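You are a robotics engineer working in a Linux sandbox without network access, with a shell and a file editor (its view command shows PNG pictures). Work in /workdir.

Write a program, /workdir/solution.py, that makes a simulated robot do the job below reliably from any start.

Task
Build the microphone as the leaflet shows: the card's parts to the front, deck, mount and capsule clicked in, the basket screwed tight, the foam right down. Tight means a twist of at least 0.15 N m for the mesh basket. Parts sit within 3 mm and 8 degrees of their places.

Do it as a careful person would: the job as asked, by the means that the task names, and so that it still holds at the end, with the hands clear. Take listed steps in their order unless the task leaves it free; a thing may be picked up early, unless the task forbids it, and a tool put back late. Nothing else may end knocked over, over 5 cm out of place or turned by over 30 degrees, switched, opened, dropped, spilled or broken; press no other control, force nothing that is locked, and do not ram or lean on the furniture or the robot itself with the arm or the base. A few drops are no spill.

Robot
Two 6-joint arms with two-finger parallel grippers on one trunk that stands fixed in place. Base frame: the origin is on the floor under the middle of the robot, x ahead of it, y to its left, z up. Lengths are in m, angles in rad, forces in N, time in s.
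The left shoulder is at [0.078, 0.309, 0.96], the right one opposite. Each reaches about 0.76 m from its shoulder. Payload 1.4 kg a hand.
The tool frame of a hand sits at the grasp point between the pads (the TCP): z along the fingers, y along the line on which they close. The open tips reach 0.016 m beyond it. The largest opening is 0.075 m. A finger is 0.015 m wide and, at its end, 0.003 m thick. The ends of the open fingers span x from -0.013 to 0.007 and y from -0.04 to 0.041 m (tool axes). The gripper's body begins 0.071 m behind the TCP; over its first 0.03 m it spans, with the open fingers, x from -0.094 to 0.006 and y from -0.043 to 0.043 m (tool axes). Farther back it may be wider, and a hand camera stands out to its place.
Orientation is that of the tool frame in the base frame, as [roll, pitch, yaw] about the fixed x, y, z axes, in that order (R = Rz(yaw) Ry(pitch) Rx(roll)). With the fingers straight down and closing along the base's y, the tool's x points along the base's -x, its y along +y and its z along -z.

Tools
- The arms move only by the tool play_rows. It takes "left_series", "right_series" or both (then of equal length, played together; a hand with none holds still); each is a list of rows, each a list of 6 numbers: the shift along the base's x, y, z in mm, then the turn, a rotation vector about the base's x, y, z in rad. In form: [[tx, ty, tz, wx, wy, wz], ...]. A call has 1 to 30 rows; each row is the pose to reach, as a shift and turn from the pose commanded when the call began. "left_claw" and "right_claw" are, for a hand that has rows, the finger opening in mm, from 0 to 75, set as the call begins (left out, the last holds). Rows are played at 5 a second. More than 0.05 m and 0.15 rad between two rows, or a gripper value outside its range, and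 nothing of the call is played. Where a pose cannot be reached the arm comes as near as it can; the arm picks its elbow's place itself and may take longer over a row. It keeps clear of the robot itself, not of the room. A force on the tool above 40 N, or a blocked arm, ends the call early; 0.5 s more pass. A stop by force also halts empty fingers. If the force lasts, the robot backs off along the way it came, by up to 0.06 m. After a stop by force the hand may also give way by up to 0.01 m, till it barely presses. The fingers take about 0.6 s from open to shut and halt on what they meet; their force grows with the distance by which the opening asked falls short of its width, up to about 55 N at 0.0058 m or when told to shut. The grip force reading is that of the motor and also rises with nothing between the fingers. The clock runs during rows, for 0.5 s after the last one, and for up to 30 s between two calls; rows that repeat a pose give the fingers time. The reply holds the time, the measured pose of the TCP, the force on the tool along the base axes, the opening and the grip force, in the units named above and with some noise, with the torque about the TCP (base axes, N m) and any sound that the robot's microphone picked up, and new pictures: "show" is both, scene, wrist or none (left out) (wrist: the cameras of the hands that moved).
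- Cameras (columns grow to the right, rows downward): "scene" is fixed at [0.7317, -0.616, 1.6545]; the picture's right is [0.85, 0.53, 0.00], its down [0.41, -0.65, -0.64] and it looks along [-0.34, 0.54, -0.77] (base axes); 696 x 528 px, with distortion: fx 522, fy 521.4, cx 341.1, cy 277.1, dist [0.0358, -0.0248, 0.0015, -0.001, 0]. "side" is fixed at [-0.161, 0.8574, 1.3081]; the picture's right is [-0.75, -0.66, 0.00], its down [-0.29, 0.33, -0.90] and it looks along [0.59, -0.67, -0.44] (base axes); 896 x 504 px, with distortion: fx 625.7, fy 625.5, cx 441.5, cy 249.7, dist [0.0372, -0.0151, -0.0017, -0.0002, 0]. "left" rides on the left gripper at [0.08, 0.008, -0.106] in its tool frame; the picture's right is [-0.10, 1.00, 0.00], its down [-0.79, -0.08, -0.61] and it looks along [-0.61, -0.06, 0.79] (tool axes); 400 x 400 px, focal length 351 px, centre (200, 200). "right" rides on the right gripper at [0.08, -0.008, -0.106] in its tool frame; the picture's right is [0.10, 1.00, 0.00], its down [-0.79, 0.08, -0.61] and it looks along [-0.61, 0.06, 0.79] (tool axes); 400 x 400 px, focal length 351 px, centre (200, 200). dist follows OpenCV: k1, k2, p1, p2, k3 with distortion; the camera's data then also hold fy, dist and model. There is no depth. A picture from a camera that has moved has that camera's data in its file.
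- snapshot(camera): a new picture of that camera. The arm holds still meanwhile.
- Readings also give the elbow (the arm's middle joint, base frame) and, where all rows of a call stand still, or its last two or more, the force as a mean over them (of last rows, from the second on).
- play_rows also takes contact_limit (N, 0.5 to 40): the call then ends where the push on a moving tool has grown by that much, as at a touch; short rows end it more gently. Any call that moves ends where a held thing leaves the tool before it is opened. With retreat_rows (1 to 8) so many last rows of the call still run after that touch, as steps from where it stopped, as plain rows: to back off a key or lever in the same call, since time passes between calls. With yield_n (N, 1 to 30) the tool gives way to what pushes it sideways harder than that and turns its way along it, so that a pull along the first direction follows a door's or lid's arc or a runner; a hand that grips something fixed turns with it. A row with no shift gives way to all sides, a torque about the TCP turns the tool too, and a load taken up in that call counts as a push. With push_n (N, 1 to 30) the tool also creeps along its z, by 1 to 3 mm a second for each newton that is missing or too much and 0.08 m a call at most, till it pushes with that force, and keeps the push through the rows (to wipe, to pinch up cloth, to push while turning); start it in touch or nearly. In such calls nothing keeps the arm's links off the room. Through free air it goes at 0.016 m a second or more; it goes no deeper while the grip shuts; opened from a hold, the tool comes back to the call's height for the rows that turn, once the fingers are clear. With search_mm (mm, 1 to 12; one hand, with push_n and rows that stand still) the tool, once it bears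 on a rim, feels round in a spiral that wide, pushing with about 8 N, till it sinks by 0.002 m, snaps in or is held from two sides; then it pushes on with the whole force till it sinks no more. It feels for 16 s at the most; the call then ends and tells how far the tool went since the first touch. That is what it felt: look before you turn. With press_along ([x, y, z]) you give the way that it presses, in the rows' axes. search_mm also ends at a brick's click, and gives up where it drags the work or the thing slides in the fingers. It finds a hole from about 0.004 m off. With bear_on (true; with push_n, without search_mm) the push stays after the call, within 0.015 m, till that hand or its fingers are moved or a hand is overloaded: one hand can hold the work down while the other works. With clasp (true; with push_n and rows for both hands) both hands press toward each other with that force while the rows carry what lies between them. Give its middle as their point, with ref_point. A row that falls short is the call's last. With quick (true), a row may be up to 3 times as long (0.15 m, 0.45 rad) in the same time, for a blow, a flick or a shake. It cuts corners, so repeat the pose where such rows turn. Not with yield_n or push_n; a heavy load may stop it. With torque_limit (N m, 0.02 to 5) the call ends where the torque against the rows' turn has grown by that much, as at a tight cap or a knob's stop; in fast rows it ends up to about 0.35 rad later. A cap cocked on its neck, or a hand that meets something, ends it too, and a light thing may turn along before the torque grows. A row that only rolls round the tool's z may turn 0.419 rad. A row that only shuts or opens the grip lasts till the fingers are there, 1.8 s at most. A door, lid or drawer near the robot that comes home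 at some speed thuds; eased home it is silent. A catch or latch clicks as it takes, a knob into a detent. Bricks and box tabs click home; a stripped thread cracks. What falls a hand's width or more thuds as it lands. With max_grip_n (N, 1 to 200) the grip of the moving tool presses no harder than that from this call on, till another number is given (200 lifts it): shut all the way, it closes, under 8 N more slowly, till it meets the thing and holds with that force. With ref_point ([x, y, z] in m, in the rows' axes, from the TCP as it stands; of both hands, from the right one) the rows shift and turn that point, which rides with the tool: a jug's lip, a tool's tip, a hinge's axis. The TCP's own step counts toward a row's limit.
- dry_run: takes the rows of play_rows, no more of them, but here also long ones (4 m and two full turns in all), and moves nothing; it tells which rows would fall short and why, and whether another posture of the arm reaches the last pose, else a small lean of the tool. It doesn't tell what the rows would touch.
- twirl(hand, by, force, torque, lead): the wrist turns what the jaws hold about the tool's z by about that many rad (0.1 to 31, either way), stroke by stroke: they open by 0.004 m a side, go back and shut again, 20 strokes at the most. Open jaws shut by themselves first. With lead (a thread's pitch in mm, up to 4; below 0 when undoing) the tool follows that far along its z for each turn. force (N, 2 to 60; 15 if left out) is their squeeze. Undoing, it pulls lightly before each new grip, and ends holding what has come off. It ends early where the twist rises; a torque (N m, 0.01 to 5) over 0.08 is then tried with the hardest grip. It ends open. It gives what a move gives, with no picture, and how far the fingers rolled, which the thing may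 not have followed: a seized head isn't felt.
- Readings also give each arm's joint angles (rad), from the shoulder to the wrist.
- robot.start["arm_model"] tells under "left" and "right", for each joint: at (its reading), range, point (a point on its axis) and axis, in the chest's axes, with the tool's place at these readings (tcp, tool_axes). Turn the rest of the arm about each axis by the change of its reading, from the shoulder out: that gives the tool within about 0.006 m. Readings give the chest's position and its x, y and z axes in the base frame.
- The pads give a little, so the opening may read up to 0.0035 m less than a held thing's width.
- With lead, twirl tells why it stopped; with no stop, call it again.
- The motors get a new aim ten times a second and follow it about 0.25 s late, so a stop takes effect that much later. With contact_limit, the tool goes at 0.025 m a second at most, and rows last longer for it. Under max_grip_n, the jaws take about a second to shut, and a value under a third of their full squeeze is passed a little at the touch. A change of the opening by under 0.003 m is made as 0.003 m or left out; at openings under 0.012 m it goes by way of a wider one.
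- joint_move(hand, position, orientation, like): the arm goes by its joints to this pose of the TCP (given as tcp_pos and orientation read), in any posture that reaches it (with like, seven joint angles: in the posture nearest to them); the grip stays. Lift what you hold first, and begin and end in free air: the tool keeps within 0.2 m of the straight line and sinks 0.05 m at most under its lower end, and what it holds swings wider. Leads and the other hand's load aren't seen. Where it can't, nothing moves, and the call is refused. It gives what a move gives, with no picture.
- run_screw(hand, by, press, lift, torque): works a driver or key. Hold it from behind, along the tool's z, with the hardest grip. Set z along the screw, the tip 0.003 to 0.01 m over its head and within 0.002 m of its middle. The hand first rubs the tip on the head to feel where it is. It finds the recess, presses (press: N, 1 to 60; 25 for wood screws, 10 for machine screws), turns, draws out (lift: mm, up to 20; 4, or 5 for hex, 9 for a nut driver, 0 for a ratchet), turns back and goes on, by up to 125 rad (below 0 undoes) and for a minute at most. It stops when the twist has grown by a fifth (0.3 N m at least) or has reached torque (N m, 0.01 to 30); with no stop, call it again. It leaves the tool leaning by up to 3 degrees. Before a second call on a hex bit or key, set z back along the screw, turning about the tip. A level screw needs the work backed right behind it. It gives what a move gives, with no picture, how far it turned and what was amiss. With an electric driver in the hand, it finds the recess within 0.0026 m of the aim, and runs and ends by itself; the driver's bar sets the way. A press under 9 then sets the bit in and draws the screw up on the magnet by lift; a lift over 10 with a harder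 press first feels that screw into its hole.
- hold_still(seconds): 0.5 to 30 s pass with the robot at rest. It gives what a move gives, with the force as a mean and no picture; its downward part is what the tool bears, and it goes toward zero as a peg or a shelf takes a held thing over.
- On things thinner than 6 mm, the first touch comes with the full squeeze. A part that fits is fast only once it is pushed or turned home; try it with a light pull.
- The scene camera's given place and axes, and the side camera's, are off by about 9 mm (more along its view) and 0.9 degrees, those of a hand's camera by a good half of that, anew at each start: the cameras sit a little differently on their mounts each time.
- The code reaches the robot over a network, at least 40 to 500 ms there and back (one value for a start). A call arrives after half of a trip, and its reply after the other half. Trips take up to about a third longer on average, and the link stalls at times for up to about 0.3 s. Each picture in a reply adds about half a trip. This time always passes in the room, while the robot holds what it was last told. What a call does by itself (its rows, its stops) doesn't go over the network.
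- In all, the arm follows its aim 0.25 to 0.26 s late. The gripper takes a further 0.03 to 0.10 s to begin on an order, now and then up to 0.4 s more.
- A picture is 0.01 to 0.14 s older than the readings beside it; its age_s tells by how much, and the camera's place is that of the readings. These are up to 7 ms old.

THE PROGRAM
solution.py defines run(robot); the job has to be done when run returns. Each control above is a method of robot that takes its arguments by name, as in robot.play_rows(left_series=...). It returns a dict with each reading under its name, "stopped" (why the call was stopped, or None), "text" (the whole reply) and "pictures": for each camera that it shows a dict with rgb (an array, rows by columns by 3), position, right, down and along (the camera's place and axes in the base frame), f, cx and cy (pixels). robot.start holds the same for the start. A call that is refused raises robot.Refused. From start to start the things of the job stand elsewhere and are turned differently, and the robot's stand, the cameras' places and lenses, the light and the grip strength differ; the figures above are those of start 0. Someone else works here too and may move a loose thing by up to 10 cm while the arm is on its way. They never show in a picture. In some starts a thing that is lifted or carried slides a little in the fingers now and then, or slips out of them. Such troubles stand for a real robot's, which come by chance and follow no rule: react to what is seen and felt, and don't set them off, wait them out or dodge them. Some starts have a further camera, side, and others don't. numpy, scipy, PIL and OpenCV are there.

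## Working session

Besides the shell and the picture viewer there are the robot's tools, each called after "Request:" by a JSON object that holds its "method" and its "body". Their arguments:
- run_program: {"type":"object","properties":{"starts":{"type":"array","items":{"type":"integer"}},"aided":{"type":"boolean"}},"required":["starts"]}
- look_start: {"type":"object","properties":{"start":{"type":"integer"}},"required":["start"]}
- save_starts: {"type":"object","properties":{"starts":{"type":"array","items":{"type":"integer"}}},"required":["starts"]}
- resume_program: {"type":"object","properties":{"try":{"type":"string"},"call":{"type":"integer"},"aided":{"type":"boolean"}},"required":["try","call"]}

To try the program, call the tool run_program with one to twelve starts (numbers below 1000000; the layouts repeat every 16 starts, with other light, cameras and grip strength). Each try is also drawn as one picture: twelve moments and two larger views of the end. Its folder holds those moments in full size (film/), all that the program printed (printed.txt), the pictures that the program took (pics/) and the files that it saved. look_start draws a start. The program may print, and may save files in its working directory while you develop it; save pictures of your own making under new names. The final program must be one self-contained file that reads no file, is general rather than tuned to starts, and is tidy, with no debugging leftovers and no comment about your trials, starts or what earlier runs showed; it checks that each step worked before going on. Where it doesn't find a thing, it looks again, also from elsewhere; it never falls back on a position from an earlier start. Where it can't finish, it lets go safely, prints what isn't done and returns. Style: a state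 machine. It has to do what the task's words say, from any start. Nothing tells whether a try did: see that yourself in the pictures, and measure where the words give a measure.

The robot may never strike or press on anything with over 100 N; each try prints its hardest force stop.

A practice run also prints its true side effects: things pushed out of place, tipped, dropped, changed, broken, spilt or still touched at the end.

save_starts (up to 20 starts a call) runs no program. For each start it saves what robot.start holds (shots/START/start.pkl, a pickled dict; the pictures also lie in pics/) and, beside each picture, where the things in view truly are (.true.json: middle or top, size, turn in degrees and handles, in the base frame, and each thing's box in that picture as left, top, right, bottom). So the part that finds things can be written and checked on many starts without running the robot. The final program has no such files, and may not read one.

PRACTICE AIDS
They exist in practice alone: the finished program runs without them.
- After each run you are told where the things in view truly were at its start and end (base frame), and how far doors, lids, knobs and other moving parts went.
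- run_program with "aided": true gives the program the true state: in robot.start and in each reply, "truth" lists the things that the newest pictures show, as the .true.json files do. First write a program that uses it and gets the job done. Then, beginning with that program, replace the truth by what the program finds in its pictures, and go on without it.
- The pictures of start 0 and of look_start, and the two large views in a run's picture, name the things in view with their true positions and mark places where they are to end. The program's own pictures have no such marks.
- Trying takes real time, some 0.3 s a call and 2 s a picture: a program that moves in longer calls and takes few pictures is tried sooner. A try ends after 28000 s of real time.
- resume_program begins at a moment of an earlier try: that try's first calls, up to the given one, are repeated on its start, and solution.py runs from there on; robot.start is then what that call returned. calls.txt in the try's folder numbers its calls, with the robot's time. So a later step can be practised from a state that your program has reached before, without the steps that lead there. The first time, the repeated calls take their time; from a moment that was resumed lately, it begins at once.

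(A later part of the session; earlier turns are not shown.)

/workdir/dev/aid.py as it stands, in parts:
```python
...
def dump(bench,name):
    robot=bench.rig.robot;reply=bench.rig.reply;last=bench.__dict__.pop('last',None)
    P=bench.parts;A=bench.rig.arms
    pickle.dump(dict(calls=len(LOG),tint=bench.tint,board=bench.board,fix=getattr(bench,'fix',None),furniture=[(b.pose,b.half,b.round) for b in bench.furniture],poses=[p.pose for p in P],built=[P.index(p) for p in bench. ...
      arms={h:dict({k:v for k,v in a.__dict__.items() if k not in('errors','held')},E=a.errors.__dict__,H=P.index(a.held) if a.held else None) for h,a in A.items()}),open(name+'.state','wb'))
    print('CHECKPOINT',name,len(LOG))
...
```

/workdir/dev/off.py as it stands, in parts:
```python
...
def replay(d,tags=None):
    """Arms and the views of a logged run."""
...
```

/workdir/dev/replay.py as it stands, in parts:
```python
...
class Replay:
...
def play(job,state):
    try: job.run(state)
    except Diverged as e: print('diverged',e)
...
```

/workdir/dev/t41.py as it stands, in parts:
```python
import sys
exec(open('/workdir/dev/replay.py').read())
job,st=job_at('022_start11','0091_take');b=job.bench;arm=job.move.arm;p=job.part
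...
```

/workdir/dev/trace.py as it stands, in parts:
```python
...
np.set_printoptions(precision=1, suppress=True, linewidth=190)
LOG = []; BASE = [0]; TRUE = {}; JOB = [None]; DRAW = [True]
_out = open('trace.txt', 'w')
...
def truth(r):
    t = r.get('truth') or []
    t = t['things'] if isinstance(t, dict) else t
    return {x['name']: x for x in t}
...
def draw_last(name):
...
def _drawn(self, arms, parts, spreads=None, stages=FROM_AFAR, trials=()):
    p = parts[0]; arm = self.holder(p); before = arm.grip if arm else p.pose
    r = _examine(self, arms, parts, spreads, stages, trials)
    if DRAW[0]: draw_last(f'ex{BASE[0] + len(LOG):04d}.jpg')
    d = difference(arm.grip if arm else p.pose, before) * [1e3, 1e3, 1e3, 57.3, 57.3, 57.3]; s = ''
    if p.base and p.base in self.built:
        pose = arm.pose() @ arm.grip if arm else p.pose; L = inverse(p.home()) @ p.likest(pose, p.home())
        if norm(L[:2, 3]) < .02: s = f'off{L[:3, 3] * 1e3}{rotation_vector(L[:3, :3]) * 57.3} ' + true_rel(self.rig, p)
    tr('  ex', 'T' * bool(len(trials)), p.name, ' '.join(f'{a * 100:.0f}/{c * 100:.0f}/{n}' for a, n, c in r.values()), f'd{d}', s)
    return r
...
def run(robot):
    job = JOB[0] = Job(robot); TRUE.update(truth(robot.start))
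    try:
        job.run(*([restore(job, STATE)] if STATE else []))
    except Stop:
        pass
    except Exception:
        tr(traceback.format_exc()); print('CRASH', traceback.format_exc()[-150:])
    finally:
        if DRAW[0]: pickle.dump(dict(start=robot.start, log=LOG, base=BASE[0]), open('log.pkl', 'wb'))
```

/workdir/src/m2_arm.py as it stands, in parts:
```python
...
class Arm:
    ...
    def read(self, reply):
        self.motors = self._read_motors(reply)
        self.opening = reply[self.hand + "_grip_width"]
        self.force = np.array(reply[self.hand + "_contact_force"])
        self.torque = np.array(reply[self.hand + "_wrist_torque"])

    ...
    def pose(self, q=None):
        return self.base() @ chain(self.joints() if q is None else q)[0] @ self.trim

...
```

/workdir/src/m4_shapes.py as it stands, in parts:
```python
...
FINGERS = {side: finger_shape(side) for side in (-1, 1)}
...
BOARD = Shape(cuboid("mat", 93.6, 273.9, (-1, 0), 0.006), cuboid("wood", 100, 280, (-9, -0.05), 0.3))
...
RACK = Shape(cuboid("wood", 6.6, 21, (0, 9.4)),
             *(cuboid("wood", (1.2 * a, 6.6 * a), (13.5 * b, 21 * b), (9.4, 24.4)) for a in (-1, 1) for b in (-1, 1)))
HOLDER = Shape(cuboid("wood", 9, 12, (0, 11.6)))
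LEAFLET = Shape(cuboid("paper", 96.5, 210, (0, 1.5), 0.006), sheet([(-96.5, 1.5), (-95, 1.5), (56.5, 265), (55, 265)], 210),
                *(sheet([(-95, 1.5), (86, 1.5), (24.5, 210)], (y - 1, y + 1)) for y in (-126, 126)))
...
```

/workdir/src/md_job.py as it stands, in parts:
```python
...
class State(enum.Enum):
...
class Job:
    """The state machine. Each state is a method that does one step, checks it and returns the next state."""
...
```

```bash
cd /workdir && python3 -c "
import cv2,numpy as np
a=[cv2.imread(f'runs/030_start2/ex{n:04d}.jpg') for n in (80,109,154)]
print([x.shape for x in a])
cv2.imwrite('/tmp/m.png',np.hstack([x[:,100:700] for x in a]))"; cat src/m4*.py
```

```text
[(640, 800, 3), (640, 800, 3), (640, 800, 3)]


# ----------------------------------------------------------------------------- shapes

# Colours as log(red/green), log(blue/green), log(brightness) and local contrast, taken against
# the mat's colour: their middle and their spread.
MAT_COLOUR = np.array([116., 93, 97])
COLOURS = {
    "any": None,
    "mat": ((0, 0, 0.05, 0.01), (0.06, 0.07, 0.25, 0.03)),
    "wood": ((0.15, -0.37, 0.2, 0.12), (0.1, 0.12, 0.45, 0.1)),
    "table": ((0.39, -0.36, -0.05, 0.02), (0.11, 0.11, 0.32, 0.04)),
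    "finger": ((0.1, -0.12, -0.8, 0.03), (0.12, 0.12, 0.4, 0.05)),
    "black": ((0.1, 0.01, -0.7, 0.04), (0.12, 0.08, 0.45, 0.07)),
    "hole": ((0.18, 0, -1.7, 0.22), (0.16, 0.1, 0.45, 0.12)),
    "green": ((-0.55, -0.53, -0.25, 0.04), (0.27, 0.15, 0.4, 0.06)),
    "blue": ((-0.44, 0.64, -0.27, 0.03), (0.2, 0.16, 0.38, 0.05)),
    "orange": ((0.57, -0.97, -0.1, 0.07), (0.14, 0.27, 0.35, 0.07)),
    "red": ((0.9, -0.07, -0.2, 0.02), (0.35, 0.1, 0.5, 0.04)),
    "label": ((0.85, -0.08, 0, 0.11), (0.5, 0.12, 0.45, 0.07)),
    "brass": ((0.36, -0.8, -0.35, 0.1), (0.24, 0.4, 0.45, 0.09)),
    "steel": ((0.08, -0.07, -0.17, 0.12), (0.17, 0.11, 0.5, 0.09)),
    "mesh": ((0.09, -0.06, -0.38, 0.2), (0.18, 0.1, 0.5, 0.1)),
    "white": ((0, -0.1, 0.55, 0.18), (0.13, 0.1, 0.4, 0.09)),
    "paper": ((0.04, -0.14, 0.35, 0.04), (0.11, 0.1, 0.5, 0.07)),
    "slot": ((0.8, -1.15, -0.55, 0.3), (0.2, 0.3, 0.35, 0.08)),
    "yellow": ((0.19, -1.0, -0.2, 0.12), (0.14, 0.35, 0.4, 0.08)),
}
MATERIALS = list(COLOURS)
SHADE = np.float32([0.15, -0.11, -0.8])


class Solid:
    """A convex solid, kept as its planes and as points along its edges."""

    def __init__(self, material, corners, spacing=0.0015):
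        corners = np.unique(np.round(corners, 7), axis=0)
        hull = ConvexHull(corners)
        self.material = MATERIALS.index(material)
        self.corners, self.triangles, self.facing = corners, corners[hull.simplices], hull.equations[:, :3]
        self.centre = (corners.min(0) + corners.max(0)) / 2
        self.radius = norm(corners - self.centre).max()
        self.planes = hull.equations[np.unique(np.round(hull.equations * [1, 1, 1, 30], 3), True, axis=0)[1]]
        face, side = np.nonzero(hull.neighbors > np.arange(len(hull.neighbors))[:, None])
        normals = np.stack([hull.equations[face, :3], hull.equations[hull.neighbors[face, side], :3]], 1)
        a, b = (corners[hull.simplices[face, (side + k) % 3]] for k in (1, 2))
        counts = np.ceil(norm(b - a) / spacing).astype(int) * (norm(normals[:, 0] - normals[:, 1]) > 0.01)
        edge = np.repeat(np.arange(len(a)), counts)
        share = (np.arange(len(edge)) - (np.cumsum(counts) - counts)[edge] + 0.5) / counts[edge]
        self.points = a[edge] + (b - a)[edge] * share[:, None]
        self.tangents, self.normals = unit(b - a)[edge], normals[edge]
        self.sharp = (self.normals[:, 0] * self.normals[:, 1]).sum(1) < 0.85

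    def outline(self, eye):
        """Points and directions of the edges that show from the eye."""
        facing = (self.normals * (eye - self.points)[:, None]).sum(2) > 0
        shown = (facing[:, 0] != facing[:, 1]) | (facing[:, 0] & self.sharp)
        return self.points[shown], self.tangents[shown]

    def contains(self, points):
        return (points @ self.planes[:, :3].T + self.planes[:, 3]).max(-1) < 0

    def hit(self, eye, rays):
        """How far along each ray the solid begins, and its normal there."""
        rate = rays @ self.planes[:, :3].T
        reach = -(self.planes[:, :3] @ eye + self.planes[:, 3]) / np.where(np.abs(rate) < 1e-9, 1e-9, rate)
        entering = np.where(rate < 0, reach, -np.inf)
        enter, leave = entering.max(1), np.where(rate < 0, np.inf, reach).min(1)
        return np.where((enter < leave) & (enter > 0), enter, np.inf), self.planes[entering.argmax(1), :3]


class Shape:
    """The solids that a thing is drawn with, and a ball round them all."""

    def __init__(self, *solids):
        self.solids = solids
        self.corners = np.vstack([solid.corners for solid in solids])
        self.centre = (self.corners.min(0) + self.corners.max(0)) / 2
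        self.radius = norm(self.corners - self.centre).max()
        self.outer = self.corners[ConvexHull(self.corners).vertices]
        self.outer = self.outer[::1 + len(self.outer) // 60]


def limits(extent):
    """Both ends of an extent; a single number stands for its negative and itself."""
    return (-extent, extent) if np.isscalar(extent) else extent


def cuboid(material, x, y, z, spacing=0.0015):
    """A box with the given extents in mm."""
    return Solid(material, np.array(list(itertools.product(*map(limits, (x, y, z))))) / 1e3, spacing)


def sheet(outline, y):
    """A paper prism with an outline of (x, z) between two limits of y, in mm."""
    return Solid("paper", np.array([(x, end, z) for x, z in outline for end in limits(y)]) / 1e3, 0.006)


def lathed(material, profile, pose=np.eye(4), sides=40):
    """The solid that a profile of (radius, height) in mm sweeps about the z axis of a pose."""
    angle = np.arange(sides) * 2 * np.pi / sides
    rings = [np.c_[r * np.cos(angle), r * np.sin(angle), np.full(sides, z)] for r, z in profile]
    return Solid(material, transform(pose, np.vstack(rings) / 1e3))


def drum(material, radius, low, high, pose=np.eye(4), sides=40):
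    return lathed(material, [(radius, low), (radius, high)], pose, sides)


def finger_shape(side):
    """One finger with its pad in the plane y = 0."""
    def section(z):
        return [(FINGER_FRONT, 0, z), (FINGER_FRONT, side * finger_thickness(z), z),
                (finger_back(z), 0, z), (finger_back(z), side * 0.002, z)]
    return Shape(*(Solid("finger", section(a) + section(b)) for a, b in ((FINGER_TIP, -0.0097), (-0.0097, -0.064))))


FINGERS = {side: finger_shape(side) for side in (-1, 1)}
MAT_HALF = np.array([0.094, 0.274])
MAT_GRID = np.array([0.047, 0.04893])
BOARD = Shape(cuboid("mat", 93.6, 273.9, (-1, 0), 0.006), cuboid("wood", 100, 280, (-9, -0.05), 0.3))
RACK_PLACE, HOLDER_PLACE = np.array([-0.045, 0.13, 0]), np.array([-0.045, -0.13, 0])
RACK = Shape(cuboid("wood", 6.6, 21, (0, 9.4)),
             *(cuboid("wood", (1.2 * a, 6.6 * a), (13.5 * b, 21 * b), (9.4, 24.4)) for a in (-1, 1) for b in (-1, 1)))
HOLDER = Shape(cuboid("wood", 9, 12, (0, 11.6)))
LEAFLET = Shape(cuboid("paper", 96.5, 210, (0, 1.5), 0.006), sheet([(-96.5, 1.5), (-95, 1.5), (56.5, 265), (55, 265)], 210),
                *(sheet([(-95, 1.5), (86, 1.5), (24.5, 210)], (y - 1, y + 1)) for y in (-126, 126)))

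# A part's frame sits in the middle of its bottom, with z up and its front toward -y.
FOOT = Shape(drum("black", 56, 0, 11.5, sides=64), drum("steel", 9, 11.5, 27),
             lathed("steel", [(12.5, 27), (21, 38), (23, 44), (23, 47)]), drum("steel", 20.3, 47, 53),
             *(cuboid("brass", (13.5 * a, 18.4 * a), 4.4, (53, 127.6)) for a in (-1, 1)),
             cuboid("label", 19.7, (-47.5, -26.3), (10.5, 11.6)))
CARD = Shape(cuboid("green", 16, 1.2, (0, 66)), cuboid("steel", 9, (-12.4, -1.2), (6, 22)),
             *(drum(material, 3.6, 26.3, 41.6, frame((x, -0.0047, 0)), 16)
               for material, x in (("yellow", -0.006), ("blue", 0.006))))
TUBE = Shape(drum("blue", 22.9, 0, 79.7), drum("any", 20.8, -0.05, 1), drum("any", 20.8, 78.7, 79.75))
DECK = Shape(drum("black", 20.3, 0, 6), drum("steel", 22.8, 6, 15.2), drum("brass", 19.6, 15.2, 21.6),
             drum("black", 11.4, 20.6, 21.63), cuboid("hole", 8.4, 5.9, (20.6, 21.66)))
MOUNT = Shape(Solid("orange", np.array([(a * (8 - cut), b * (5.5 - cut), z) for a in (-1, 1) for b in (-1, 1)
                                        for cut, z in ((1.2, 0), (0, 2), (0, 29))]) / 1e3),
              cuboid("slot", 4.3, 1.7, (28, 29.05)))
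CAPSULE = Shape(drum("brass", 16, -4.8, 4.8, frame((0, 0, 0.0273), about(X, np.pi / 2))),
                cuboid("white", 6.9, 4.7, (8.5, 12.6)), cuboid("steel", 4, 1.3, (0, 8.5)))
BASKET = Shape(drum("steel", 22.9, 0, 14), lathed("mesh", [(22.5, 14), (22.5, 60), (20.5, 65), (17, 68), (6, 69.8)]),
               drum("any", 20, -0.05, 1))
FOAM = Shape(lathed("red", [(28.8, 0), (28.8, 50), (26.2, 58.2), (17.4, 63.2)]))
```

View /tmp/m.png

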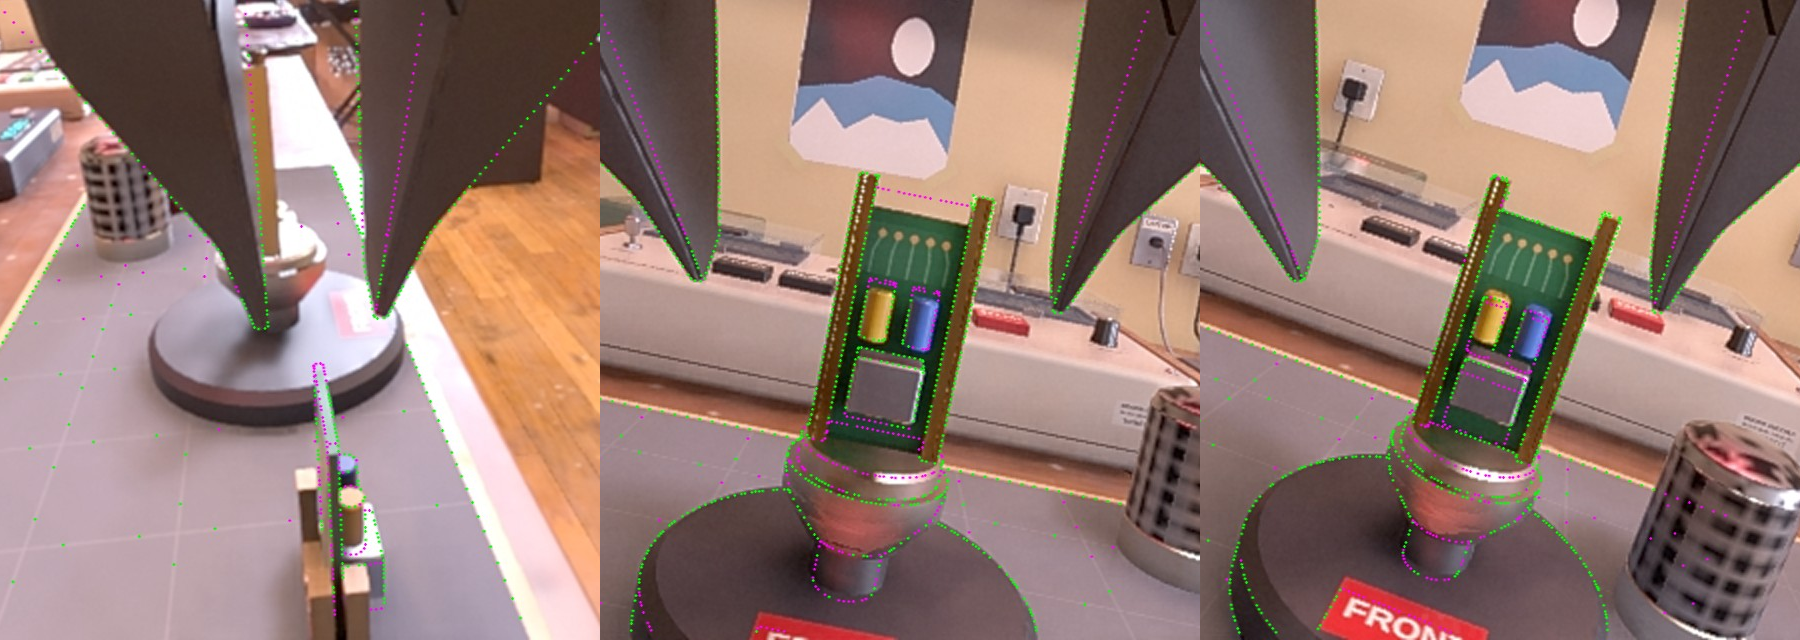

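```bash
cd /workdir && cat src/m5*.py | sed -n 1,348p
```

```text
# ----------------------------------------------------------------------------- pictures

LOWEST_ROW = 316
WOBBLE = np.r_[[0.0006] * 3, [0.002] * 3]


class Placed:
    """Something with a shape whose pose follows from unknowns."""

    def __init__(self, place, unknowns=(), shape=None, name=""):
        self.place, self.unknowns, self.shape, self.name = place, list(unknowns), shape, name

    def pose(self):
        return self.place(*(u.value for u in self.unknowns))

    def linearised(self, columns, size):
        """The pose, and its twist about the room's origin for each standardised unknown in columns."""
        pose, twists = self.pose(), np.zeros((6, size))
        for k, unknown in enumerate(self.unknowns):
            if unknown in columns:
                values = [u.value for u in self.unknowns]
                values[k] = unknown.value + unknown.root.T * 1e-3
                change = difference(self.place(*values), pose) * 1e3
                change[:, :3] += np.cross(pose[:3, 3], change[:, 3:])
                twists[:, columns[unknown]] += change.T
        return pose, twists


def fixed(pose, shape, name=""):
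    return Placed(lambda: pose, (), shape, name)


def loose(pose, shape, spread, name="", pivot=ORIGIN):
    """A thing near a pose, free to shift and to turn about its pivot by the spreads, in the room's axes."""
    middle = pose @ frame(pivot)
    return Placed(lambda x: nudged(middle, x) @ frame(-pivot), [Unknown(np.maximum(spread, 1e-6))], shape, name)


class Stance(Placed):
    """Where a hand was when a reply came."""

    def __init__(self, arm):
        motors = arm.motors

        def place(errors, wobble):
            return arm.base(errors) @ chain(bent_joints(motors, errors))[0] @ small_motion(wobble)

        super().__init__(place, [arm.errors, Unknown(WOBBLE)])
        self.arm, self.opening = arm, arm.opening

    def carrying(self, local, unknowns=(), shape=None, name=""):
        """Something that rides on this hand; local gives its pose in the tool frame."""
        count = len(self.unknowns)
        return Placed(lambda *v: self.place(*v[:count]) @ local(*v[count:]), [*self.unknowns, *unknowns], shape, name)

    def fingers(self):
        return [self.carrying(lambda s=side: frame(Y * s * self.opening / 2), (), FINGERS[side], "finger")
                for side in FINGERS]


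class View:
    """A hand camera's picture."""

    def __init__(self, stance, picture, tint):
        self.stance, self.focal = stance, picture["f"]
        self.centre = np.array([picture["cx"], picture["cy"]]) - 0.5
        self.camera = stance.carrying(stance.arm.camera_seat, [stance.arm.errors])
        self.rgb, self.fingers = picture["rgb"], stance.fingers()
        self.balance(tint)

    def balance(self, tint):
        """Take colours against the one that the mat has in this camera."""
        self.image = cv2.GaussianBlur(self.rgb / np.float32(tint), (0, 0), 0.55)
        soft = cv2.GaussianBlur(self.image, (0, 0), 0.6) + np.float32(0.06)
        light = np.log(soft.mean(2))
        contrast = np.sqrt(cv2.blur((light - cv2.blur(light, (7, 7))) ** 2, (5, 5)))
        self.colours = np.dstack([np.log(soft[..., 0] / soft[..., 1]), np.log(soft[..., 2] / soft[..., 1]),
                                  light, contrast])
        self._misfits = {}

    def misfit(self, material, shaded):
        """How many spreads, squared, each pixel's colour lies from a material's, which may be in the shade."""
        if (material, shaded) not in self._misfits:
            middle, spread = np.float32(COLOURS[MATERIALS[material]])[:, :3]
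            error, shade = (self.colours[..., :3] - middle) / spread, SHADE / spread
            depth = shaded * np.clip(error @ shade / (shade @ shade + 1.5), 0, 1.2)
            self._misfits[material, shaded] = ((error - depth[..., None] * shade) ** 2).sum(2) + 1.5 * depth ** 2
        return self._misfits[material, shaded]

    def likeness(self, materials, pixels, shaded=False):
        """How well the pixels in each row suit that row's material, from 0 to 1."""
        result = np.ones(pixels.shape[:-1], np.float32)
        for material in set(materials) - {0}:
            rows = materials == material
            result[rows] = 1 / (1 + (read_pixels(self.misfit(material, shaded), pixels[rows]) / 7) ** 2)
        return result

    def project(self, local):
        return local[..., :2] / np.maximum(local[..., 2:], 1e-3) * self.focal + self.centre

    def rays(self, pixels):
        return np.concatenate([(pixels - self.centre) / self.focal, np.ones(pixels.shape[:-1] + (1,))], -1)

    def shows(self, pixels, border=3):
        return (pixels > border).all(-1) & (pixels[..., 0] < 399 - border) & (pixels[..., 1] < LOWEST_ROW)


def read_pixels(image, pixels):
    pixels = pixels.astype(np.float32)
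    return cv2.remap(image, pixels[..., 0], pixels[..., 1], cv2.INTER_LINEAR, borderMode=cv2.BORDER_REPLICATE)


def passing(directions, centre, radius):
    """Which rays from the camera pass through a ball."""
    return np.nonzero(centre @ centre - np.maximum(directions @ centre, 0) ** 2 <= radius ** 2)[0]


def cast(rays, scene):
    """Depth, thing number, material and normal at which rays from the camera first meet a scene of (shape, pose)."""
    depth, thing = np.full(len(rays), np.inf), np.full(len(rays), -1)
    material, normal = np.zeros(len(rays), int), np.zeros((len(rays), 3))
    directions = unit(rays)
    for number, (shape, pose) in enumerate(scene):
        R, place = pose[:3, :3], pose[:3, 3]
        within = passing(directions, R @ shape.centre + place, shape.radius)
        for solid in shape.solids if len(within) else ():
            near = within[passing(directions[within], R @ solid.centre + place, solid.radius)]
            if len(near):
                reach, normals = solid.hit(-place @ R, rays[near] @ R)
                first = reach < depth[near]
                near = near[first]
                depth[near], thing[near], material[near] = reach[first], number, solid.material
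                normal[near] = normals[first] @ R.T
    return depth, thing, material, normal


class Traces:
    """Points of one thing in one view, each with the places across its edge where the picture has a like edge."""

    def __init__(self, view, thing, points, across, places, weights):
        self.view, self.thing = view, thing
        self.points, self.across, self.places, self.weights = points, across, places, weights

    def errors(self, local):
        return (self.view.project(local) * self.across).sum(1)[:, None] - self.places

    def support(self, local, width):
        return self.weights * np.exp(-0.5 * (self.errors(local) / width) ** 2)


def strongest_peaks(profiles, offsets, weights, count):
    """Offsets and weights of the weightiest local maxima in each row of profiles."""
    before, middle, after = profiles[:, :-2], profiles[:, 1:-1], profiles[:, 2:]
    weights = weights[:, 1:-1] * ((middle > before) & (middle >= after))
    places = offsets[1:-1] + (offsets[1] - offsets[0]) / 2 * (before - after) / np.minimum(before + after - 2 * middle, -1e-9)
    best = np.argsort(-weights, 1)[:, :count]
    return np.take_along_axis(places, best, 1), np.take_along_axis(weights, best, 1)


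def image_directions(view, local, tangents):
    pixels = view.project(local)
    along = unit(view.project(local + tangents * 1e-4) - pixels)
    return pixels, along, along[:, ::-1] * [-1, 1]


def trace_edges(view, thing, scene, number, reach):
    """Match the visible edges of the scene's thing with this number, up to reach pixels away."""
    shape, pose = scene[number]
    if not len(passing(Z[None], transform(pose, shape.centre), shape.radius + 0.63 * norm(transform(pose, shape.centre)))):
        return None
    solids = shape.solids[:1] if shape is BOARD else shape.solids
    points, tangents = map(np.vstack, zip(*(solid.outline(inverse(pose)[:3, 3]) for solid in solids)))
    local = transform(pose, points)
    pixels, along, across = image_directions(view, local, tangents @ pose[:3, :3].T)
    keep = np.nonzero(view.shows(pixels) & (local[:, 2] > 0.03))[0]
    if len(keep) < 3:
        return None
    keep = keep[cast(view.rays(pixels[keep]), scene)[0] > local[keep, 2] - 0.0004]
    cells = np.c_[np.round(pixels[keep] / 3), np.round(heading(along[keep]) % np.pi)]
    keep = keep[np.unique(cells, True, axis=0)[1]]
    one, two = (cast(view.rays(pixels[keep] + across[keep] * s), scene) for s in (-1.2, 1.2))
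    plain = (one[1] == two[1]) & (one[2] == two[2])
    worth = np.where(plain, 0.4 * (norm(one[3] - two[3]) > 0.5), 1.0) * ((one[1] == number) | (two[1] == number))
    if shape is BOARD:
        worth *= (one[1] == number) & (two[1] == number)
    keep, sides, worth = keep[worth > 0], (one[2][worth > 0], two[2][worth > 0]), worth[worth > 0]
    if len(keep) < 3:
        return None
    pixels, along, across = pixels[keep], along[keep], across[keep]
    step = 0.5 if reach < 10 else 1.0
    offsets = np.arange(-reach, reach + 0.1, step)
    line = pixels[:, None] + across[:, None] * offsets[:, None]

    def strip(shift):
        return sum(read_pixels(view.image, line + (across * shift + along * t)[:, None]) for t in (-1.5, 0, 1.5)) / 3

    low, high = strip(-0.6), strip(0.6)
    change = norm(high - low)
    strength = change / (norm(high + low) / 2 + 0.5)
    weights = strength ** 2 / (strength ** 2 + 0.05 ** 2) * view.shows(line, 1) * worth[:, None]
    for side, shift in zip(sides, (-2, 2)):
        weights = weights * (0.05 + 0.95 * view.likeness(side, line + across[:, None] * shift, shape is not BOARD))
    places, weights = strongest_peaks(change, offsets, weights, 4)
    return Traces(view, thing, points[keep], across, places + (pixels * across).sum(1)[:, None], weights)


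def trace_grid(view, board, scene, number, reach):
    """Match the faint lines that are printed on the mat."""
    lengthwise = [(i * MAT_GRID[0], y, 0, 0, 1, 0) for i in (-1, 0, 1) for y in (np.arange(-10, 10) + 0.5) * MAT_GRID[1] / 2]
    crosswise = [(x, j * MAT_GRID[1], 0, 1, 0, 0) for j in range(-5, 6) for x in (np.arange(-4, 4) + 0.5) * MAT_GRID[0] / 2]
    points, tangents = np.hsplit(np.array(lengthwise + crosswise), 2)
    pose = scene[number][1]
    local = transform(pose, points)
    pixels, along, across = image_directions(view, local, tangents @ pose[:3, :3].T)
    keep = view.shows(pixels, 12) & (local[:, 2] > 0.03) & (local[:, 2] < 0.45)
    keep[keep] = cast(view.rays(pixels[keep]), scene)[1] == number
    if keep.sum() < 3:
        return None
    pixels, along, across = pixels[keep], along[keep], across[keep]
    offsets = np.arange(-reach - 3, reach + 3.1, 0.5)
    line = pixels[:, None] + across[:, None] * offsets[:, None]
    light = np.array([read_pixels(view.image, line + along[:, None] * t).mean(2) for t in range(-8, 9)])
    even = (light.max((0, 2)) < 1.35 * light.min((0, 2))) & (view.likeness(np.ones(len(line), int), line).min(1) > 0.4)
    profile = np.log(light.mean(0) + 1e-3)
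    ridge = profile[:, 4:-4] - np.maximum(profile[:, :-8], profile[:, 8:])
    weights = np.clip(ridge / 0.02, 0, 1) ** 2 * even[:, None]
    places, weights = strongest_peaks(profile[:, 4:-4], offsets[4:-4], weights, 2)
    return Traces(view, board, points[keep], across, places + (pixels * across).sum(1)[:, None], weights)


def trace_rim(view, board, scene, number, reach):
    """Match the mat's outline by where its colour ends, which works from far off."""
    corners = np.array([(-1, -1, 0), (-1, 1, 0), (1, 1, 0), (1, -1, 0), (-1, -1, 0)]) * np.r_[MAT_HALF, 0]
    sides = [(np.linspace(a, b, 32)[1:-1], np.tile(unit(b - a), (30, 1))) for a, b in zip(corners, corners[1:])]
    points, tangents = map(np.vstack, zip(*sides))
    pose = scene[number][1]
    local = transform(pose, points)
    pixels, _, across = image_directions(view, local, tangents @ pose[:3, :3].T)
    across *= np.sign(((view.project(transform(pose, points * 0.99)) - pixels) * across).sum(1))[:, None]
    offsets = np.linspace(-reach, reach, 61)
    line = pixels[:, None] + across[:, None] * offsets[:, None]
    mat, table, wood = (view.likeness(np.full(len(line), MATERIALS.index(name)), line) for name in ("mat", "table", "wood"))
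    outside = np.cumsum((np.maximum(table, wood) - mat) * view.shows(line, 1) * (local[:, 2:] > 0.05), 1)
    contrast = np.minimum(outside, outside - outside[:, -1:])
    places, weights = strongest_peaks(outside, offsets + reach / 60, np.clip(contrast / 4, 0, 1) ** 2, 1)
    return Traces(view, board, points, across, places + (pixels * across).sum(1)[:, None], weights)


def scene_in(view, things):
    to_camera = inverse(view.camera.pose())
    return [(thing.shape, to_camera @ thing.pose()) for thing in things]


class Fit:
    """Adjusts unknowns until the edges of things lie on the edges in the pictures.

    sights lists (view, things to match, things that only hide); stages lists how far to look, in pixels.
    """

    def __init__(self, sights, unknowns, stages):
        self.unknowns = list(dict.fromkeys(unknowns))
        ends = np.cumsum([len(u.mean) for u in self.unknowns])
        self.columns = {u: slice(end - len(u.mean), end) for u, end in zip(self.unknowns, ends)}
        self.z = np.concatenate([np.linalg.solve(u.root, u.value - u.mean) for u in self.unknowns])
        for reach in stages:
            self.traces = []
            for view, matched, hiding in sights:
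                scene = scene_in(view, [*matched, *hiding])
                for number, thing in enumerate(matched):
                    tracer = trace_rim if thing.shape is BOARD and reach > 20 else trace_edges
                    self.traces.append(tracer(view, thing, scene, number, reach))
                    if thing.shape is BOARD and reach < 7:
                        self.traces.append(trace_grid(view, thing, scene, number, reach))
            self.traces = [t for t in self.traces if t is not None]
            for width in np.maximum(reach * np.array([0.5, 0.35, 0.25, 0.2]), 0.6):
                self._improve(width)

    def equations(self, width):
        """For each trace: its points' weights and errors, and how the errors change with the points and the unknowns."""
        linear = {}
        for trace in self.traces:
            for item in (trace.view.camera, trace.thing):
                if item not in linear:
                    linear[item] = item.linearised(self.columns, len(self.z))
            (camera, camera_twists), (pose, twists) = linear[trace.view.camera], linear[trace.thing]
            points = transform(pose, trace.points)
            local = transform(inverse(camera), points)
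            support = trace.support(local, width)
            total = support.sum(1) + 1e-9
            error = (support * trace.errors(local)).sum(1) / total
            weight = total / (total + 0.15) / (3 * width ** 2)
            weight /= 1 + weight.sum() * width ** 2 / 60
            slope = np.c_[trace.across, -(trace.across * local[:, :2]).sum(1) / local[:, 2]]
            slope = slope * (trace.view.focal / local[:, 2:]) @ camera[:3, :3].T
            yield weight, error, slope, np.c_[slope, np.cross(points, slope)] @ (twists - camera_twists)

    def _improve(self, width):
        self.information, pull = np.eye(len(self.z)), self.z.copy()
        for weight, error, _, rows in self.equations(width):
            self.information += rows.T @ (rows * weight[:, None])
            pull += rows.T @ (weight * error)
        self.z -= np.linalg.solve(self.information, pull)
        self.apply()

    def apply(self):
        for unknown, columns in self.columns.items():
            unknown.value = unknown.mean + unknown.root @ self.z[columns]

    def agreement(self, thing, view=None):
        """The share of a thing's edge points that found their edge, and their number."""
        found = [t.support(transform(inverse(t.view.camera.pose()) @ thing.pose(), t.points), 1.0).max(1) > 0.12
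                 for t in self.traces if t.thing is thing and view in (None, t.view)]
        found = np.concatenate(found + [np.zeros(0)])
        return found.sum() / max(len(found), 1), len(found)

    def learn(self, *unknowns):
        """Let the result be the new belief about these unknowns."""
        covariance = np.linalg.inv(self.information)
        for unknown in unknowns:
            columns = self.columns[unknown]
            unknown.mean = unknown.value.copy()
            unknown.root = unknown.root @ np.linalg.cholesky(covariance[columns, columns])


def find_board(views):
    """A rough pose of the mat, from the ground that has its colour."""
    xs, ys = np.arange(0.15, 0.8, 0.005), np.arange(-0.7, 0.6, 0.005)
    x, y = grid(xs, ys)
    votes = np.zeros(len(x))
    for view in views:
        local = transform(inverse(view.camera.pose()), np.c_[x, y, np.full(len(x), MAT)])
        pixels = view.project(local)
        seen = np.nonzero(view.shows(pixels) & (local[:, 2] > 0.05) & (local[:, 2] < 0.8))[0]
        seen = seen[cast(view.rays(pixels[seen]), scene_in(view, view.fingers))[1] < 0]
        mat, table = (view.likeness(np.full(len(seen), MATERIALS.index(name)), pixels[seen, None])[:, 0]
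                      for name in ("mat", "table"))
        votes[seen] += 1.0 * (mat > 0.6) - (table > 0.6) - 0.1
    votes = np.float32(votes.reshape(len(xs), len(ys)))
    best = []
    for yaw in np.radians(np.arange(-12, 13, 2)):
        a, b = grid(np.arange(-36, 37) * 0.005, np.arange(-64, 65) * 0.005)
        inside = (np.abs(np.c_[a, b] @ about(Z, yaw)[:2, :2]) < MAT_HALF).all(1)
        score = cv2.filter2D(votes, -1, np.float32(inside.reshape(73, 129)), borderType=cv2.BORDER_CONSTANT)
        best.append((score.max(), yaw, score.argmax()))
    _, yaw, k = max(best)
    return frame((x[k], y[k], MAT), about(Z, yaw))
```

```bash
cd /workdir && cat dev/replay.py
```

```text
"""usage: replay.py RUN [STATEFILE]: feeds a logged run's replies to the current code (as long as its calls are the same)."""
import glob,pickle,sys,os
for _f in sorted(glob.glob('/workdir/src/m*.py')): exec(compile(open(_f).read(),_f,'exec'))
os.makedirs('/tmp/rp',exist_ok=True);os.chdir('/tmp/rp')
exec(compile(open('/workdir/dev/trace.py').read(),'trace','exec'))
class Diverged(BaseException): pass
class Replay:
    class Refused(Exception): pass
    def __init__(s,run,state=None,strict=True):
        s.d=pickle.load(open(f'/workdir/runs/{run}/log.pkl','rb'));s.n=0 if state is None else state['calls']-s.d['base'];s.strict=strict
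        s.start=s.d['log'][s.n-1]['reply'] if s.n else s.d['start']
    def __getattr__(s,name):
        def f(**k):
            if s.n>=len(s.d['log']): raise Diverged('end')
            l=s.d['log'][s.n];s.n+=1
            if l['name']!=name or set(k)!=set(l['args']) or s.strict and any(np.shape(k[x])!=np.shape(l['args'][x]) for x in k): raise Diverged(s.n+s.d['base'])
            return l['reply']
        return f
def state_of(run,name): return pickle.load(open(glob.glob(f'/workdir/runs/{run}/c{name}*.state')[0],'rb'))
def job_at(run,name,strict=True):
    s=state_of(run,name);job=JOB[0]=Job(Replay(run,s,strict));return job,restore(job,s)
def play(job,state):
    try: job.run(state)
    except Diverged as e: print('diverged',e)
if __name__=='__main__' and len(sys.argv)>1 and sys.argv[0].endswith('replay.py'):
    if len(sys.argv)>2: play(*job_at(sys.argv[1],sys.argv[2]))
    else: JOB[0]=Job(Replay(sys.argv[1]));play(JOB[0],State.SURVEY)
    print(open('/tmp/rp/trace.txt').read())
```

```bash
cd /workdir && python3 - <<'E'
s=open('dev/trace.py').read()
s=s.replace("""    if DRAW[0]: draw_last(f'ex{BASE[0] + len(LOG):04d}.jpg')
""","""    if DRAW[0]: draw_last(f'ex{BASE[0] + len(LOG):04d}.jpg')
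    SH = {id(q.shape): q.name for q in self.parts}; SH.update({id(FINGERS[1]): 'f+', id(FINGERS[-1]): 'f-', id(BOARD): 'BOARD', id(RACK): 'RACK', id(HOLDER): 'HOLDER', id(LEAFLET): 'LEAFLET'})
    EX.append(dict(call=BASE[0] + len(LOG), part=p.name, held=bool(arm), q={k.name: tuple(v) for k, v in r.items()}, true=truth(self.rig.reply), views=[dict(hand=v.stance.arm.hand, camera=v.camera.pose(), tint=self.tint[v.stance.arm.hand],
        matched=[(SH[id(t.shape)], t.pose()) for t in m], hiding=[(SH[id(t.shape)], t.pose()) for t in h]) for v, m, h in LAST[0][1]]))
""").replace("LOG = []; BASE","EX = []; LOG = []; BASE").replace("""        if DRAW[0]: pickle.dump(dict(start""","""        pickle.dump(EX, open('ex.pkl', 'wb'))
        if DRAW[0]: pickle.dump(dict(start""")
open('dev/trace.py','w').write(s)
E
cat > dev/mkex.py <<'E'
import sys;run=sys.argv[1]
exec(open('/workdir/dev/replay.py').read().replace('/tmp/rp','/tmp/rp'+run))
DRAW[0]=False
JOB[0]=Job(Replay(run));TRUE.update(truth(JOB[0].robot.start));play(JOB[0],State.SURVEY)
pickle.dump(EX,open(f'/workdir/runs/{run}/ex.pkl','wb'));print(run,len(EX))
E
export OMP_NUM_THREADS=1; time (printf '%s\n' 030_start4 030_start3 030_start2 030_start8 | xargs -P2 -n1 python3 dev/mkex.py 2>&1 | grep -v "expected\|route")
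```

```text
Traceback (most recent call last):
  File "/workdir/dev/mkex.py", line 4, in <module>
    JOB[0]=Job(Replay(run));TRUE.update(truth(JOB[0].robot.start));play(JOB[0],State.SURVEY)
               ~~~~~~^^^^^
  File "<string>", line 10, in __init__
FileNotFoundError: [Errno 2] No such file or directory: '/workdir/runs/<function run at 0x7f68a40b0400>/log.pkl'
Traceback (most recent call last):
  File "/workdir/dev/mkex.py", line 4, in <module>
    JOB[0]=Job(Replay(run));TRUE.update(truth(JOB[0].robot.start));play(JOB[0],State.SURVEY)
               ~~~~~~^^^^^
  File "<string>", line 10, in __init__
FileNotFoundError: [Errno 2] No such file or directory: '/workdir/runs/<function run at 0x7f8c5520c400>/log.pkl'
Traceback (most recent call last):
  File "/workdir/dev/mkex.py", line 4, in <module>
    JOB[0]=Job(Replay(run));TRUE.update(truth(JOB[0].robot.start));play(JOB[0],State.SURVEY)
               ~~~~~~^^^^^
  File "<string>", line 10, in __init__
FileNotFoundError: [Errno 2] No such file or directory: '/workdir/runs/<function run at 0x7fc2e879c400>/log.pkl'
Traceback (most recent call last):
  File "/workdir/dev/mkex.py", line 4, in <module>
    JOB[0]=Job(Replay(run));TRUE.update(truth(JOB[0].robot.start));play(JOB[0],State.SURVEY)
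               ~~~~~~^^^^^
  File "<string>", line 10, in __init__
FileNotFoundError: [Errno 2] No such file or directory: '/workdir/runs/<function run at 0x7fe052c94400>/log.pkl'
real	0m2.182s
user	0m3.392s
sys	0m0.373s
```

```bash
cd /workdir && cut -c1-170 runs/030_start3/trace.txt | grep -v "^[0-9]* \(CHOOSE\|NEXT\|LOCATE\|RECOVER\)" | sed -n '12,110p'
```

```text
31   find mount agr0.96 odds1.95 n2950 at[336.3 194.  774.5] up[-0.3 10.   0. ] err[-0.7 -4.   0.5]
31   move left cost-6.3 w37 lean30 through=False goal=(array([361.7, -10.5, 769. ]), array([ 0.,  0., 10.]))
31 TAKE foot t86
36   ex  foot 97/72/315 d[ 0.1  0.4 -0.1  0.1 -0.1  0.8] 
46   taken w37.0/36.8 dev[-0.   0.   0.5]
47 SET_DOWN foot t148
56   ex  foot 85/79/461 d[-2.5 -2.   0.  -0.  -0.  -2. ] 
56   move left cost6.2 w2 lean30 through=False goal=None
56 TAKE card t169
59   ex  card 72/69/166 d[-0.5 -1.7 -0.   0.   0.3  0.2] 
65   taken w1.5/2.4 dev[-0.6 -0.   0.5]
66 INSERT card t190
70   ex  card 74/73/406 85/87/602 d[-0.7  0.3 -2.5 -0.3  0.1  0.1] off[-1.3  0.6 86.7][ 0.1  0.1 -0.3] TRUE xy[-5.  1.] z137 yaw-1 tilt0
74   ex  card 75/72/408 84/87/601 d[-0.3  0.1 -0.5 -0.1  0.4  0.1] off[ 0.4  0.4 77.9][ 0.2  0.1 -0.1] TRUE xy[-5. -1.] z127 yaw0 tilt0
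75     sink 68 h71.5
77     lower 57 h56.5
78     press 3 h56.4
81 CHECK card t229
85   ex T card 53/67/139 77/85/573 d[  0.8   0.2 -55.5  -0.5   0.5  -0.8] off[-0.   0.1  1. ][-0.3 -0.6 -0.2] TRUE xy[-6.  0.] z54 yaw0 tilt1
85   move right cost0.9 w46 lean20 through=True goal=None
85 TAKE tube t242
88   ex  tube 96/94/242 d[-0.  -0.  -0.1 -0.   0.1 -0.2] 
95   taken w44.9/45.8 dev[ 0.3 -0.2  0.2]
96 INSERT tube t267
99   ex  tube 82/91/392 79/88/566 56/72/221 d[-0.5  0.1 -0.4 -0.2 -0.2  0.1] off[ 1.7 -3.6 83.9][-1.3 -1.2  0. ] TRUE xy[-3. -1.] z131 yaw-157 tilt2
109   ex  tube 84/91/379 79/88/564 61/76/216 d[-0.2 -0.   0.   0.1 -0.2  0.2] off[-2.2  1.4 84. ][0.6 0.7 0. ] TRUE xy[1. 2.] z132 yaw-157 tilt1
118   ex  tube 82/91/393 79/88/554 62/77/203 d[ 0.1 -0.  -0.1 -0.2 -0.  -0.5] off[ 0.5  1.3 81.4][0.5 0.2 0. ] TRUE xy[ 1. -1.] z130 yaw-156 tilt1
122   ex  tube 84/91/392 80/88/570 59/76/220 d[-0.   0.   0.1  0.2  0.   0.4] off[ 0.2  0.4 85.5][0.6 0.7 0. ] TRUE xy[ 0. -1.] z134 yaw-157 tilt1
130   ex  tube 82/92/403 81/88/569 54/76/219 d[ 0.  -0.   0.   0.2  0.   0.5] off[-0.1  0.1 84.4][0.7 0.4 0. ] TRUE xy[0. 0.] z133 yaw-156 tilt1
131     sink 74 h74.8
139     lower 12 h13.4
144   ex  tube 87/93/409 71/89/530 0/0/0 d[ 0.1  0.1  0.2 -0.1  0.1 -0.1] off[-0.7  1.2 10.4][0.2 0.3 0. ] TRUE xy[1. 1.] z59 yaw-155 tilt0
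145     sink 0 h-0.2
145     lower 0 h-0.2
146     press 4 h-0.2
151 CHECK tube t368
155   ex T tube 95/97/230 71/84/281 0/0/0 d[ 0.7  0.2 -0.6  0.7 -0.6  0.1] off[ 0.6 -0.1 -0.7][-0.   0.1 -0. ] TRUE xy[ 0. -1.] z48 yaw-155 tilt0
155   move left cost2.4 w46 lean20 through=True goal=None
155 TAKE deck t380
160   ex  deck 85/91/341 d[-0.   0.2  0.1  0.  -0.1  0.3] 
173   taken w44.9/45.6 dev[ 0.  -0.  -0.8]
174 INSERT deck t420
177   ex  deck 75/80/495 80/87/286 0/0/0 96/93/331 d[-0.7 -0.1  0.2  0.2 -0.4  0. ] off[ 1.3 -0.3 17.1][-0.2 -0.  -1.5] TRUE xy[-1. -2.] z139 yaw-2 tilt0
184   ex  deck 76/80/502 80/88/292 0/0/0 94/93/321 d[ 0.1  0.1 -0.1 -0.1  0.1  0.2] off[0.4 0.2 8.6][ 0.3 -0.3  0.7] TRUE xy[ 0. -1.] z131 yaw0 tilt1
185     sink 0 h1.0
185     lower 2 h1.0
186     press 6 h1.0
188 HEARD snap
188     press 24 h-0.0
193 CHECK deck t466
198   ex T deck 90/84/269 57/86/157 0/0/0 99/95/150 d[-0.1  0.1  0.3 -0.4 -0.1 -0.1] off[-0.4  0.  -0.2][0.1 0.1 0.7] TRUE xy[0. 0.] z122 yaw0 tilt0
202   marks [-23.4   0. ]
206   marks [  0.  115.5]
206   move left cost7.3 w16 lean70 through=False goal=None
206 TAKE mount t515
211   ex  mount 97/92/62 d[ 0.1  0.   0.1 -0.   0.   0. ] 
217   taken w15.1/16.0 dev[-0.  -0.6  0.3]
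218 INSERT mount t545
222   ex  mount 78/62/88 82/87/147 0/0/0 95/91/171 83/86/384 d[-1.3  0.3 -1.1 -0.2 -1.5  0.7] off[-0.9  0.4 27. ][ 1.5 -0.1 -0.2] TRUE xy[0. 0.] z158 yaw-180 tilt1
228   ex  mount 67/62/88 84/86/149 0/0/0 95/92/182 90/85/323 d[-0.1  0.   0.   0.1 -0.1  0.3] off[ 0.4 -0.4 16.2][ 0.4 -0.1  0.4] TRUE xy[ 0. -1.] z147 yaw-180 tilt0
229     sink 6 h8.0
230     lower 5 h5.8
231     press 3 h4.7
234 CHECK mount t586
239   ex T mount 98/93/64 92/90/40 0/0/0 97/94/119 85/80/220 d[-0.1 -0.2 -3.6 -0.4  0.1  0.3] off[-0.2  0.2  1.1][-0.4  0.2 -0. ] TRUE xy[ 0. -1.] z133 yaw-180 tilt0
239 PUSH_HOME mount t602
242   ex  mount 93/94/61 98/88/45 0/0/0 98/91/80 89/88/244 d[ 0.2 -0.3 -0.4 -1.3 -0.2 -1. ] off[0.1 0.1 0.7][-0.2 -1.1  1.4] TRUE xy[ 0. -1.] z133 yaw-180 tilt0
249   taken w10.5/11.0 dev[ 0.   0.  -0.3]
249     lower 2 h0.7
250     press 6 h0.5
252     press 18 h0.5
254     press 21 h0.3
256 HEARD snap
256     press 24 h-0.8
261 CHECK mount t646
264   ex T mount 91/95/67 96/91/67 0/0/0 100/94/109 69/76/233 d[-0.4 -0.7  0.9  0.5 -0.1 -0.1] off[ 0.2 -0.  -0. ][-0.1 -0.8  1.4] TRUE xy[0. 0.] z132 yaw179 tilt0
264   move right cost8.5 w32 lean82 through=False goal=None
264 TAKE capsule t655
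267   ex  capsule 93/61/123 d[ 0.2 -0.1 -0.1 -0.  -0.   0.4] 
285 TROUBLE the capsule is not where it was expected
301   find capsule agr0.98 odds1.52 n4267 at[ 322.1 -180.4  773.9] up[7.  7.2 0. ] err[-8.9 -3.4 -0.1]
301   move right cost8.5 w32 lean82 through=False goal=None
301 TAKE capsule t736
304   ex  capsule 91/60/131 d[-0.1 -0.3 -0.1 -0.  -0.   0.1] 
319 TROUBLE the capsule is not where it was expected
336   find capsule agr0.91 odds1.93 n4780 at[ 322.  -180.6  774. ] up[ 7.1  7.  -0. ] err[-9.  -3.6 -0. ]
336   move right cost8.5 w32 lean82 through=False goal=None
336 TAKE capsule t820
339   ex  capsule 94/59/129 d[ 0.3 -0.2 -0.1 -0.  -0.   1. ] 
354 TROUBLE the capsule is not where it was expected
370   find capsule agr0.97 odds1.40 n4112 at[ 322.  -180.5  774. ] up[7.  7.2 0. ] err[-9.  -3.5 -0. ]
370   move right cost8.5 w32 lean82 through=False goal=None
370 TAKE capsule t901
373   ex  capsule 94/65/124 d[-0.1 -0.1 -0.1 -0.   0.  -0.2] 
389 TROUBLE the capsule is not where it was expected
406   find capsule agr0.94 odds1.93 n5007 at[ 322.  -180.7  774.1] up[ 7.1  7.1 -0. ] err[-9.  -3.7  0.1]
406   move right cost8.4 w32 lean82 through=False goal=None
406 TAKE capsule t986
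409   ex  capsule 95/66/131 d[ 0.2 -0.1 -0.1 -0.  -0.   0.7] 
```

```bash
cd /workdir && sed -i 's/run=sys.argv\[1\]/RUN=sys.argv[1]/; s/+run)/+RUN)/; s/Replay(run)/Replay(RUN)/; s/{run}/{RUN}/; s/print(run,/print(RUN,/' dev/mkex.py && export OMP_NUM_THREADS=1; (printf '%s\n' 030_start4 030_start3 030_start2 030_start8 | xargs -P2 -n1 python3 dev/mkex.py > /tmp/mkex.log 2>&1 &) ; cat dev/calls.py dev/pics.py; python3 dev/calls.py 030_start3 266 286
```

```text
"""usage: calls.py RUN a b: what the moving arm did in these calls"""
import pickle,sys,numpy as np
np.set_printoptions(precision=1,suppress=True,linewidth=190)
d=pickle.load(open(f'/workdir/runs/{sys.argv[1]}/log.pkl','rb'))
for i in range(int(sys.argv[2]),int(sys.argv[3])+1):
    l=d['log'][i-1-d['base']];a=l['args'];r=l['reply'];h='left' if 'left_series' in a or a.get('hand')=='left' else 'right';s=np.array(a.get(h+'_series',[[0]*6]))
    print(i,h[0],len(s),s[-1]*[1,1,1,57.3,57.3,57.3],a.get(h+'_claw',''),a.get('show',''),np.array(r[h+'_tcp_pos'])*1e3,'F',np.array(r[h+'_contact_force']),f"w{r[h+'_grip_width']*1e3:.1f}",r['stopped'] or '',r.get('heard') or '')
"""usage: pics.py RUN a b [cols scale]: montage of the wrist pictures of these calls -> /tmp/m.png"""
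import pickle,sys,numpy as np,cv2
d=pickle.load(open(f'/workdir/runs/{sys.argv[1]}/log.pkl','rb'));ims=[]
for i in range(int(sys.argv[2]),int(sys.argv[3])+1):
    for h,p in (d['log'][i-1-d['base']]['reply'].get('pictures') or {}).items():
        im=cv2.rotate((255*(p['rgb'][:330,:,::-1]/255.)**.7).astype(np.uint8),cv2.ROTATE_180);cv2.putText(im,f'{i}{h[0]}',(4,14),0,.5,(0,255,255),1);ims.append(im)
c=int(sys.argv[4]) if len(sys.argv)>4 else min(3,len(ims));s=float(sys.argv[5]) if len(sys.argv)>5 else 1
ims+=[ims[0]*0]*(-len(ims)%c);cv2.imwrite('/tmp/m.png',cv2.resize(np.vstack([np.hstack(ims[k:k+c]) for k in range(0,len(ims),c)]),None,fx=s,fy=s,interpolation=cv2.INTER_AREA if s<1 else cv2.INTER_CUBIC))
266 r 18 [   1.2 -173.8 -131.9   -7.1   31.    19.4]   [ 337.8 -163.5  833.1] F [-0.6 -0.1 -0.4] w50.0  
267 r 1 [0. 0. 0. 0. 0. 0.]  wrist [ 337.9 -163.6  833.1] F [-1.9 -0.5  0.1] w50.0  
268 r 1 [0. 0. 0. 0. 0. 0.] 50.0  [ 337.9 -163.5  833.1] F [-2.1 -0.6 -1.1] w50.0  
269 r 8 [ -4.4   1.2 -32.2  -0.1   0.    0.8]   [ 333.4 -160.9  803.4] F [-0.4 -0.8  0.8] w50.0  
270 r 4 [-0.1  0.  -2.1 -0.2  0.2 -0. ]   [ 335.9 -161.7  801.5] F [-0.5  0.   1. ] w50.0  
271 r 4 [ 0.  -0.1  0.2  0.1 -0.2 -0. ]   [ 332.5 -162.9  800.2] F [0.8 0.6 0.7] w50.0  
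272 r 4 [-0.1  0.2 -0.   0.1 -0.2  0. ]   [ 337.2 -160.9  803. ] F [ 0.  -1.2  1. ] w50.0  
273 r 4 [ 0.   0.  -0.1 -0.   0.   0. ]   [ 335.4 -161.4  800.1] F [-1.7 -1.4  0.2] w50.0  
274 r 4 [-0.1  0.  -0.5  0.1  0.   0.2]   [ 333.9 -162.2  800.5] F [-1.  -0.9  0.9] w50.0  
275 r 8 [ -1.1  -0.2 -14.5  -0.    0.2  -0.2]   [ 331.3 -162.5  790.3] F [ 0.4 -0.8  5. ] w50.0  
276 r 4 [-0.1  0.1 -1.  -0.1  0.1  0.2]   [ 330.9 -162.6  790.3] F [-2.  -1.1  4.3] w50.0  
277 r 4 [-0.   0.1  0.   0.   0.   0.1]   [ 331.5 -163.4  790. ] F [-2.5 -1.1  3.8] w49.8  
278 r 4 [ 0.1 -0.3 -0.  -0.2 -0.  -0.7]   [ 331.7 -163.2  789.8] F [-3.4 -0.4  5.5] w50.0  
279 r 4 [-0.1  0.2  0.   0.  -0.   0.4]   [ 331.7 -163.   790.1] F [-0.1 -0.9  5.3] w49.8  
280 r 4 [ 0.  -0.1 -0.  -0.1 -0.  -0.2]   [ 331.8 -162.9  790.2] F [-0.3 -0.3  4.9] w50.0  
281 r 4 [ 0. -0. -0. -0.  0. -0.]   [ 331.8 -162.7  790.1] F [ 0.5 -2.2  5.6] w50.0  
282 r 4 [-0.1  0.1  0.   0.  -0.   0.3]   [ 332.2 -163.4  790.1] F [-0.2  0.1  4.8] w49.8  
283 r 4 [-0.   0.  -0.  -0.1 -0.  -0. ]   [ 332.5 -163.8  789.7] F [-1.3 -0.6  6.5] w50.0  
284 r 1 [0. 0. 0. 0. 0. 0.] 50.0  [ 332.5 -163.8  789.8] F [-1.  -0.1  4.6] w50.0  
285 r 10 [ 2.7 -1.3 44.9 -0.1  0.1 -0.2]   [ 333.9 -164.8  827.9] F [-2.3 -0.6 -0.8] w50.0  
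286 l 4 [-0.7  0.3 -1.   0.3 -0.2  0.1]   [235.6 377.2 996.6] F [-0.4 -1.4 -0.7] w75.0  
```

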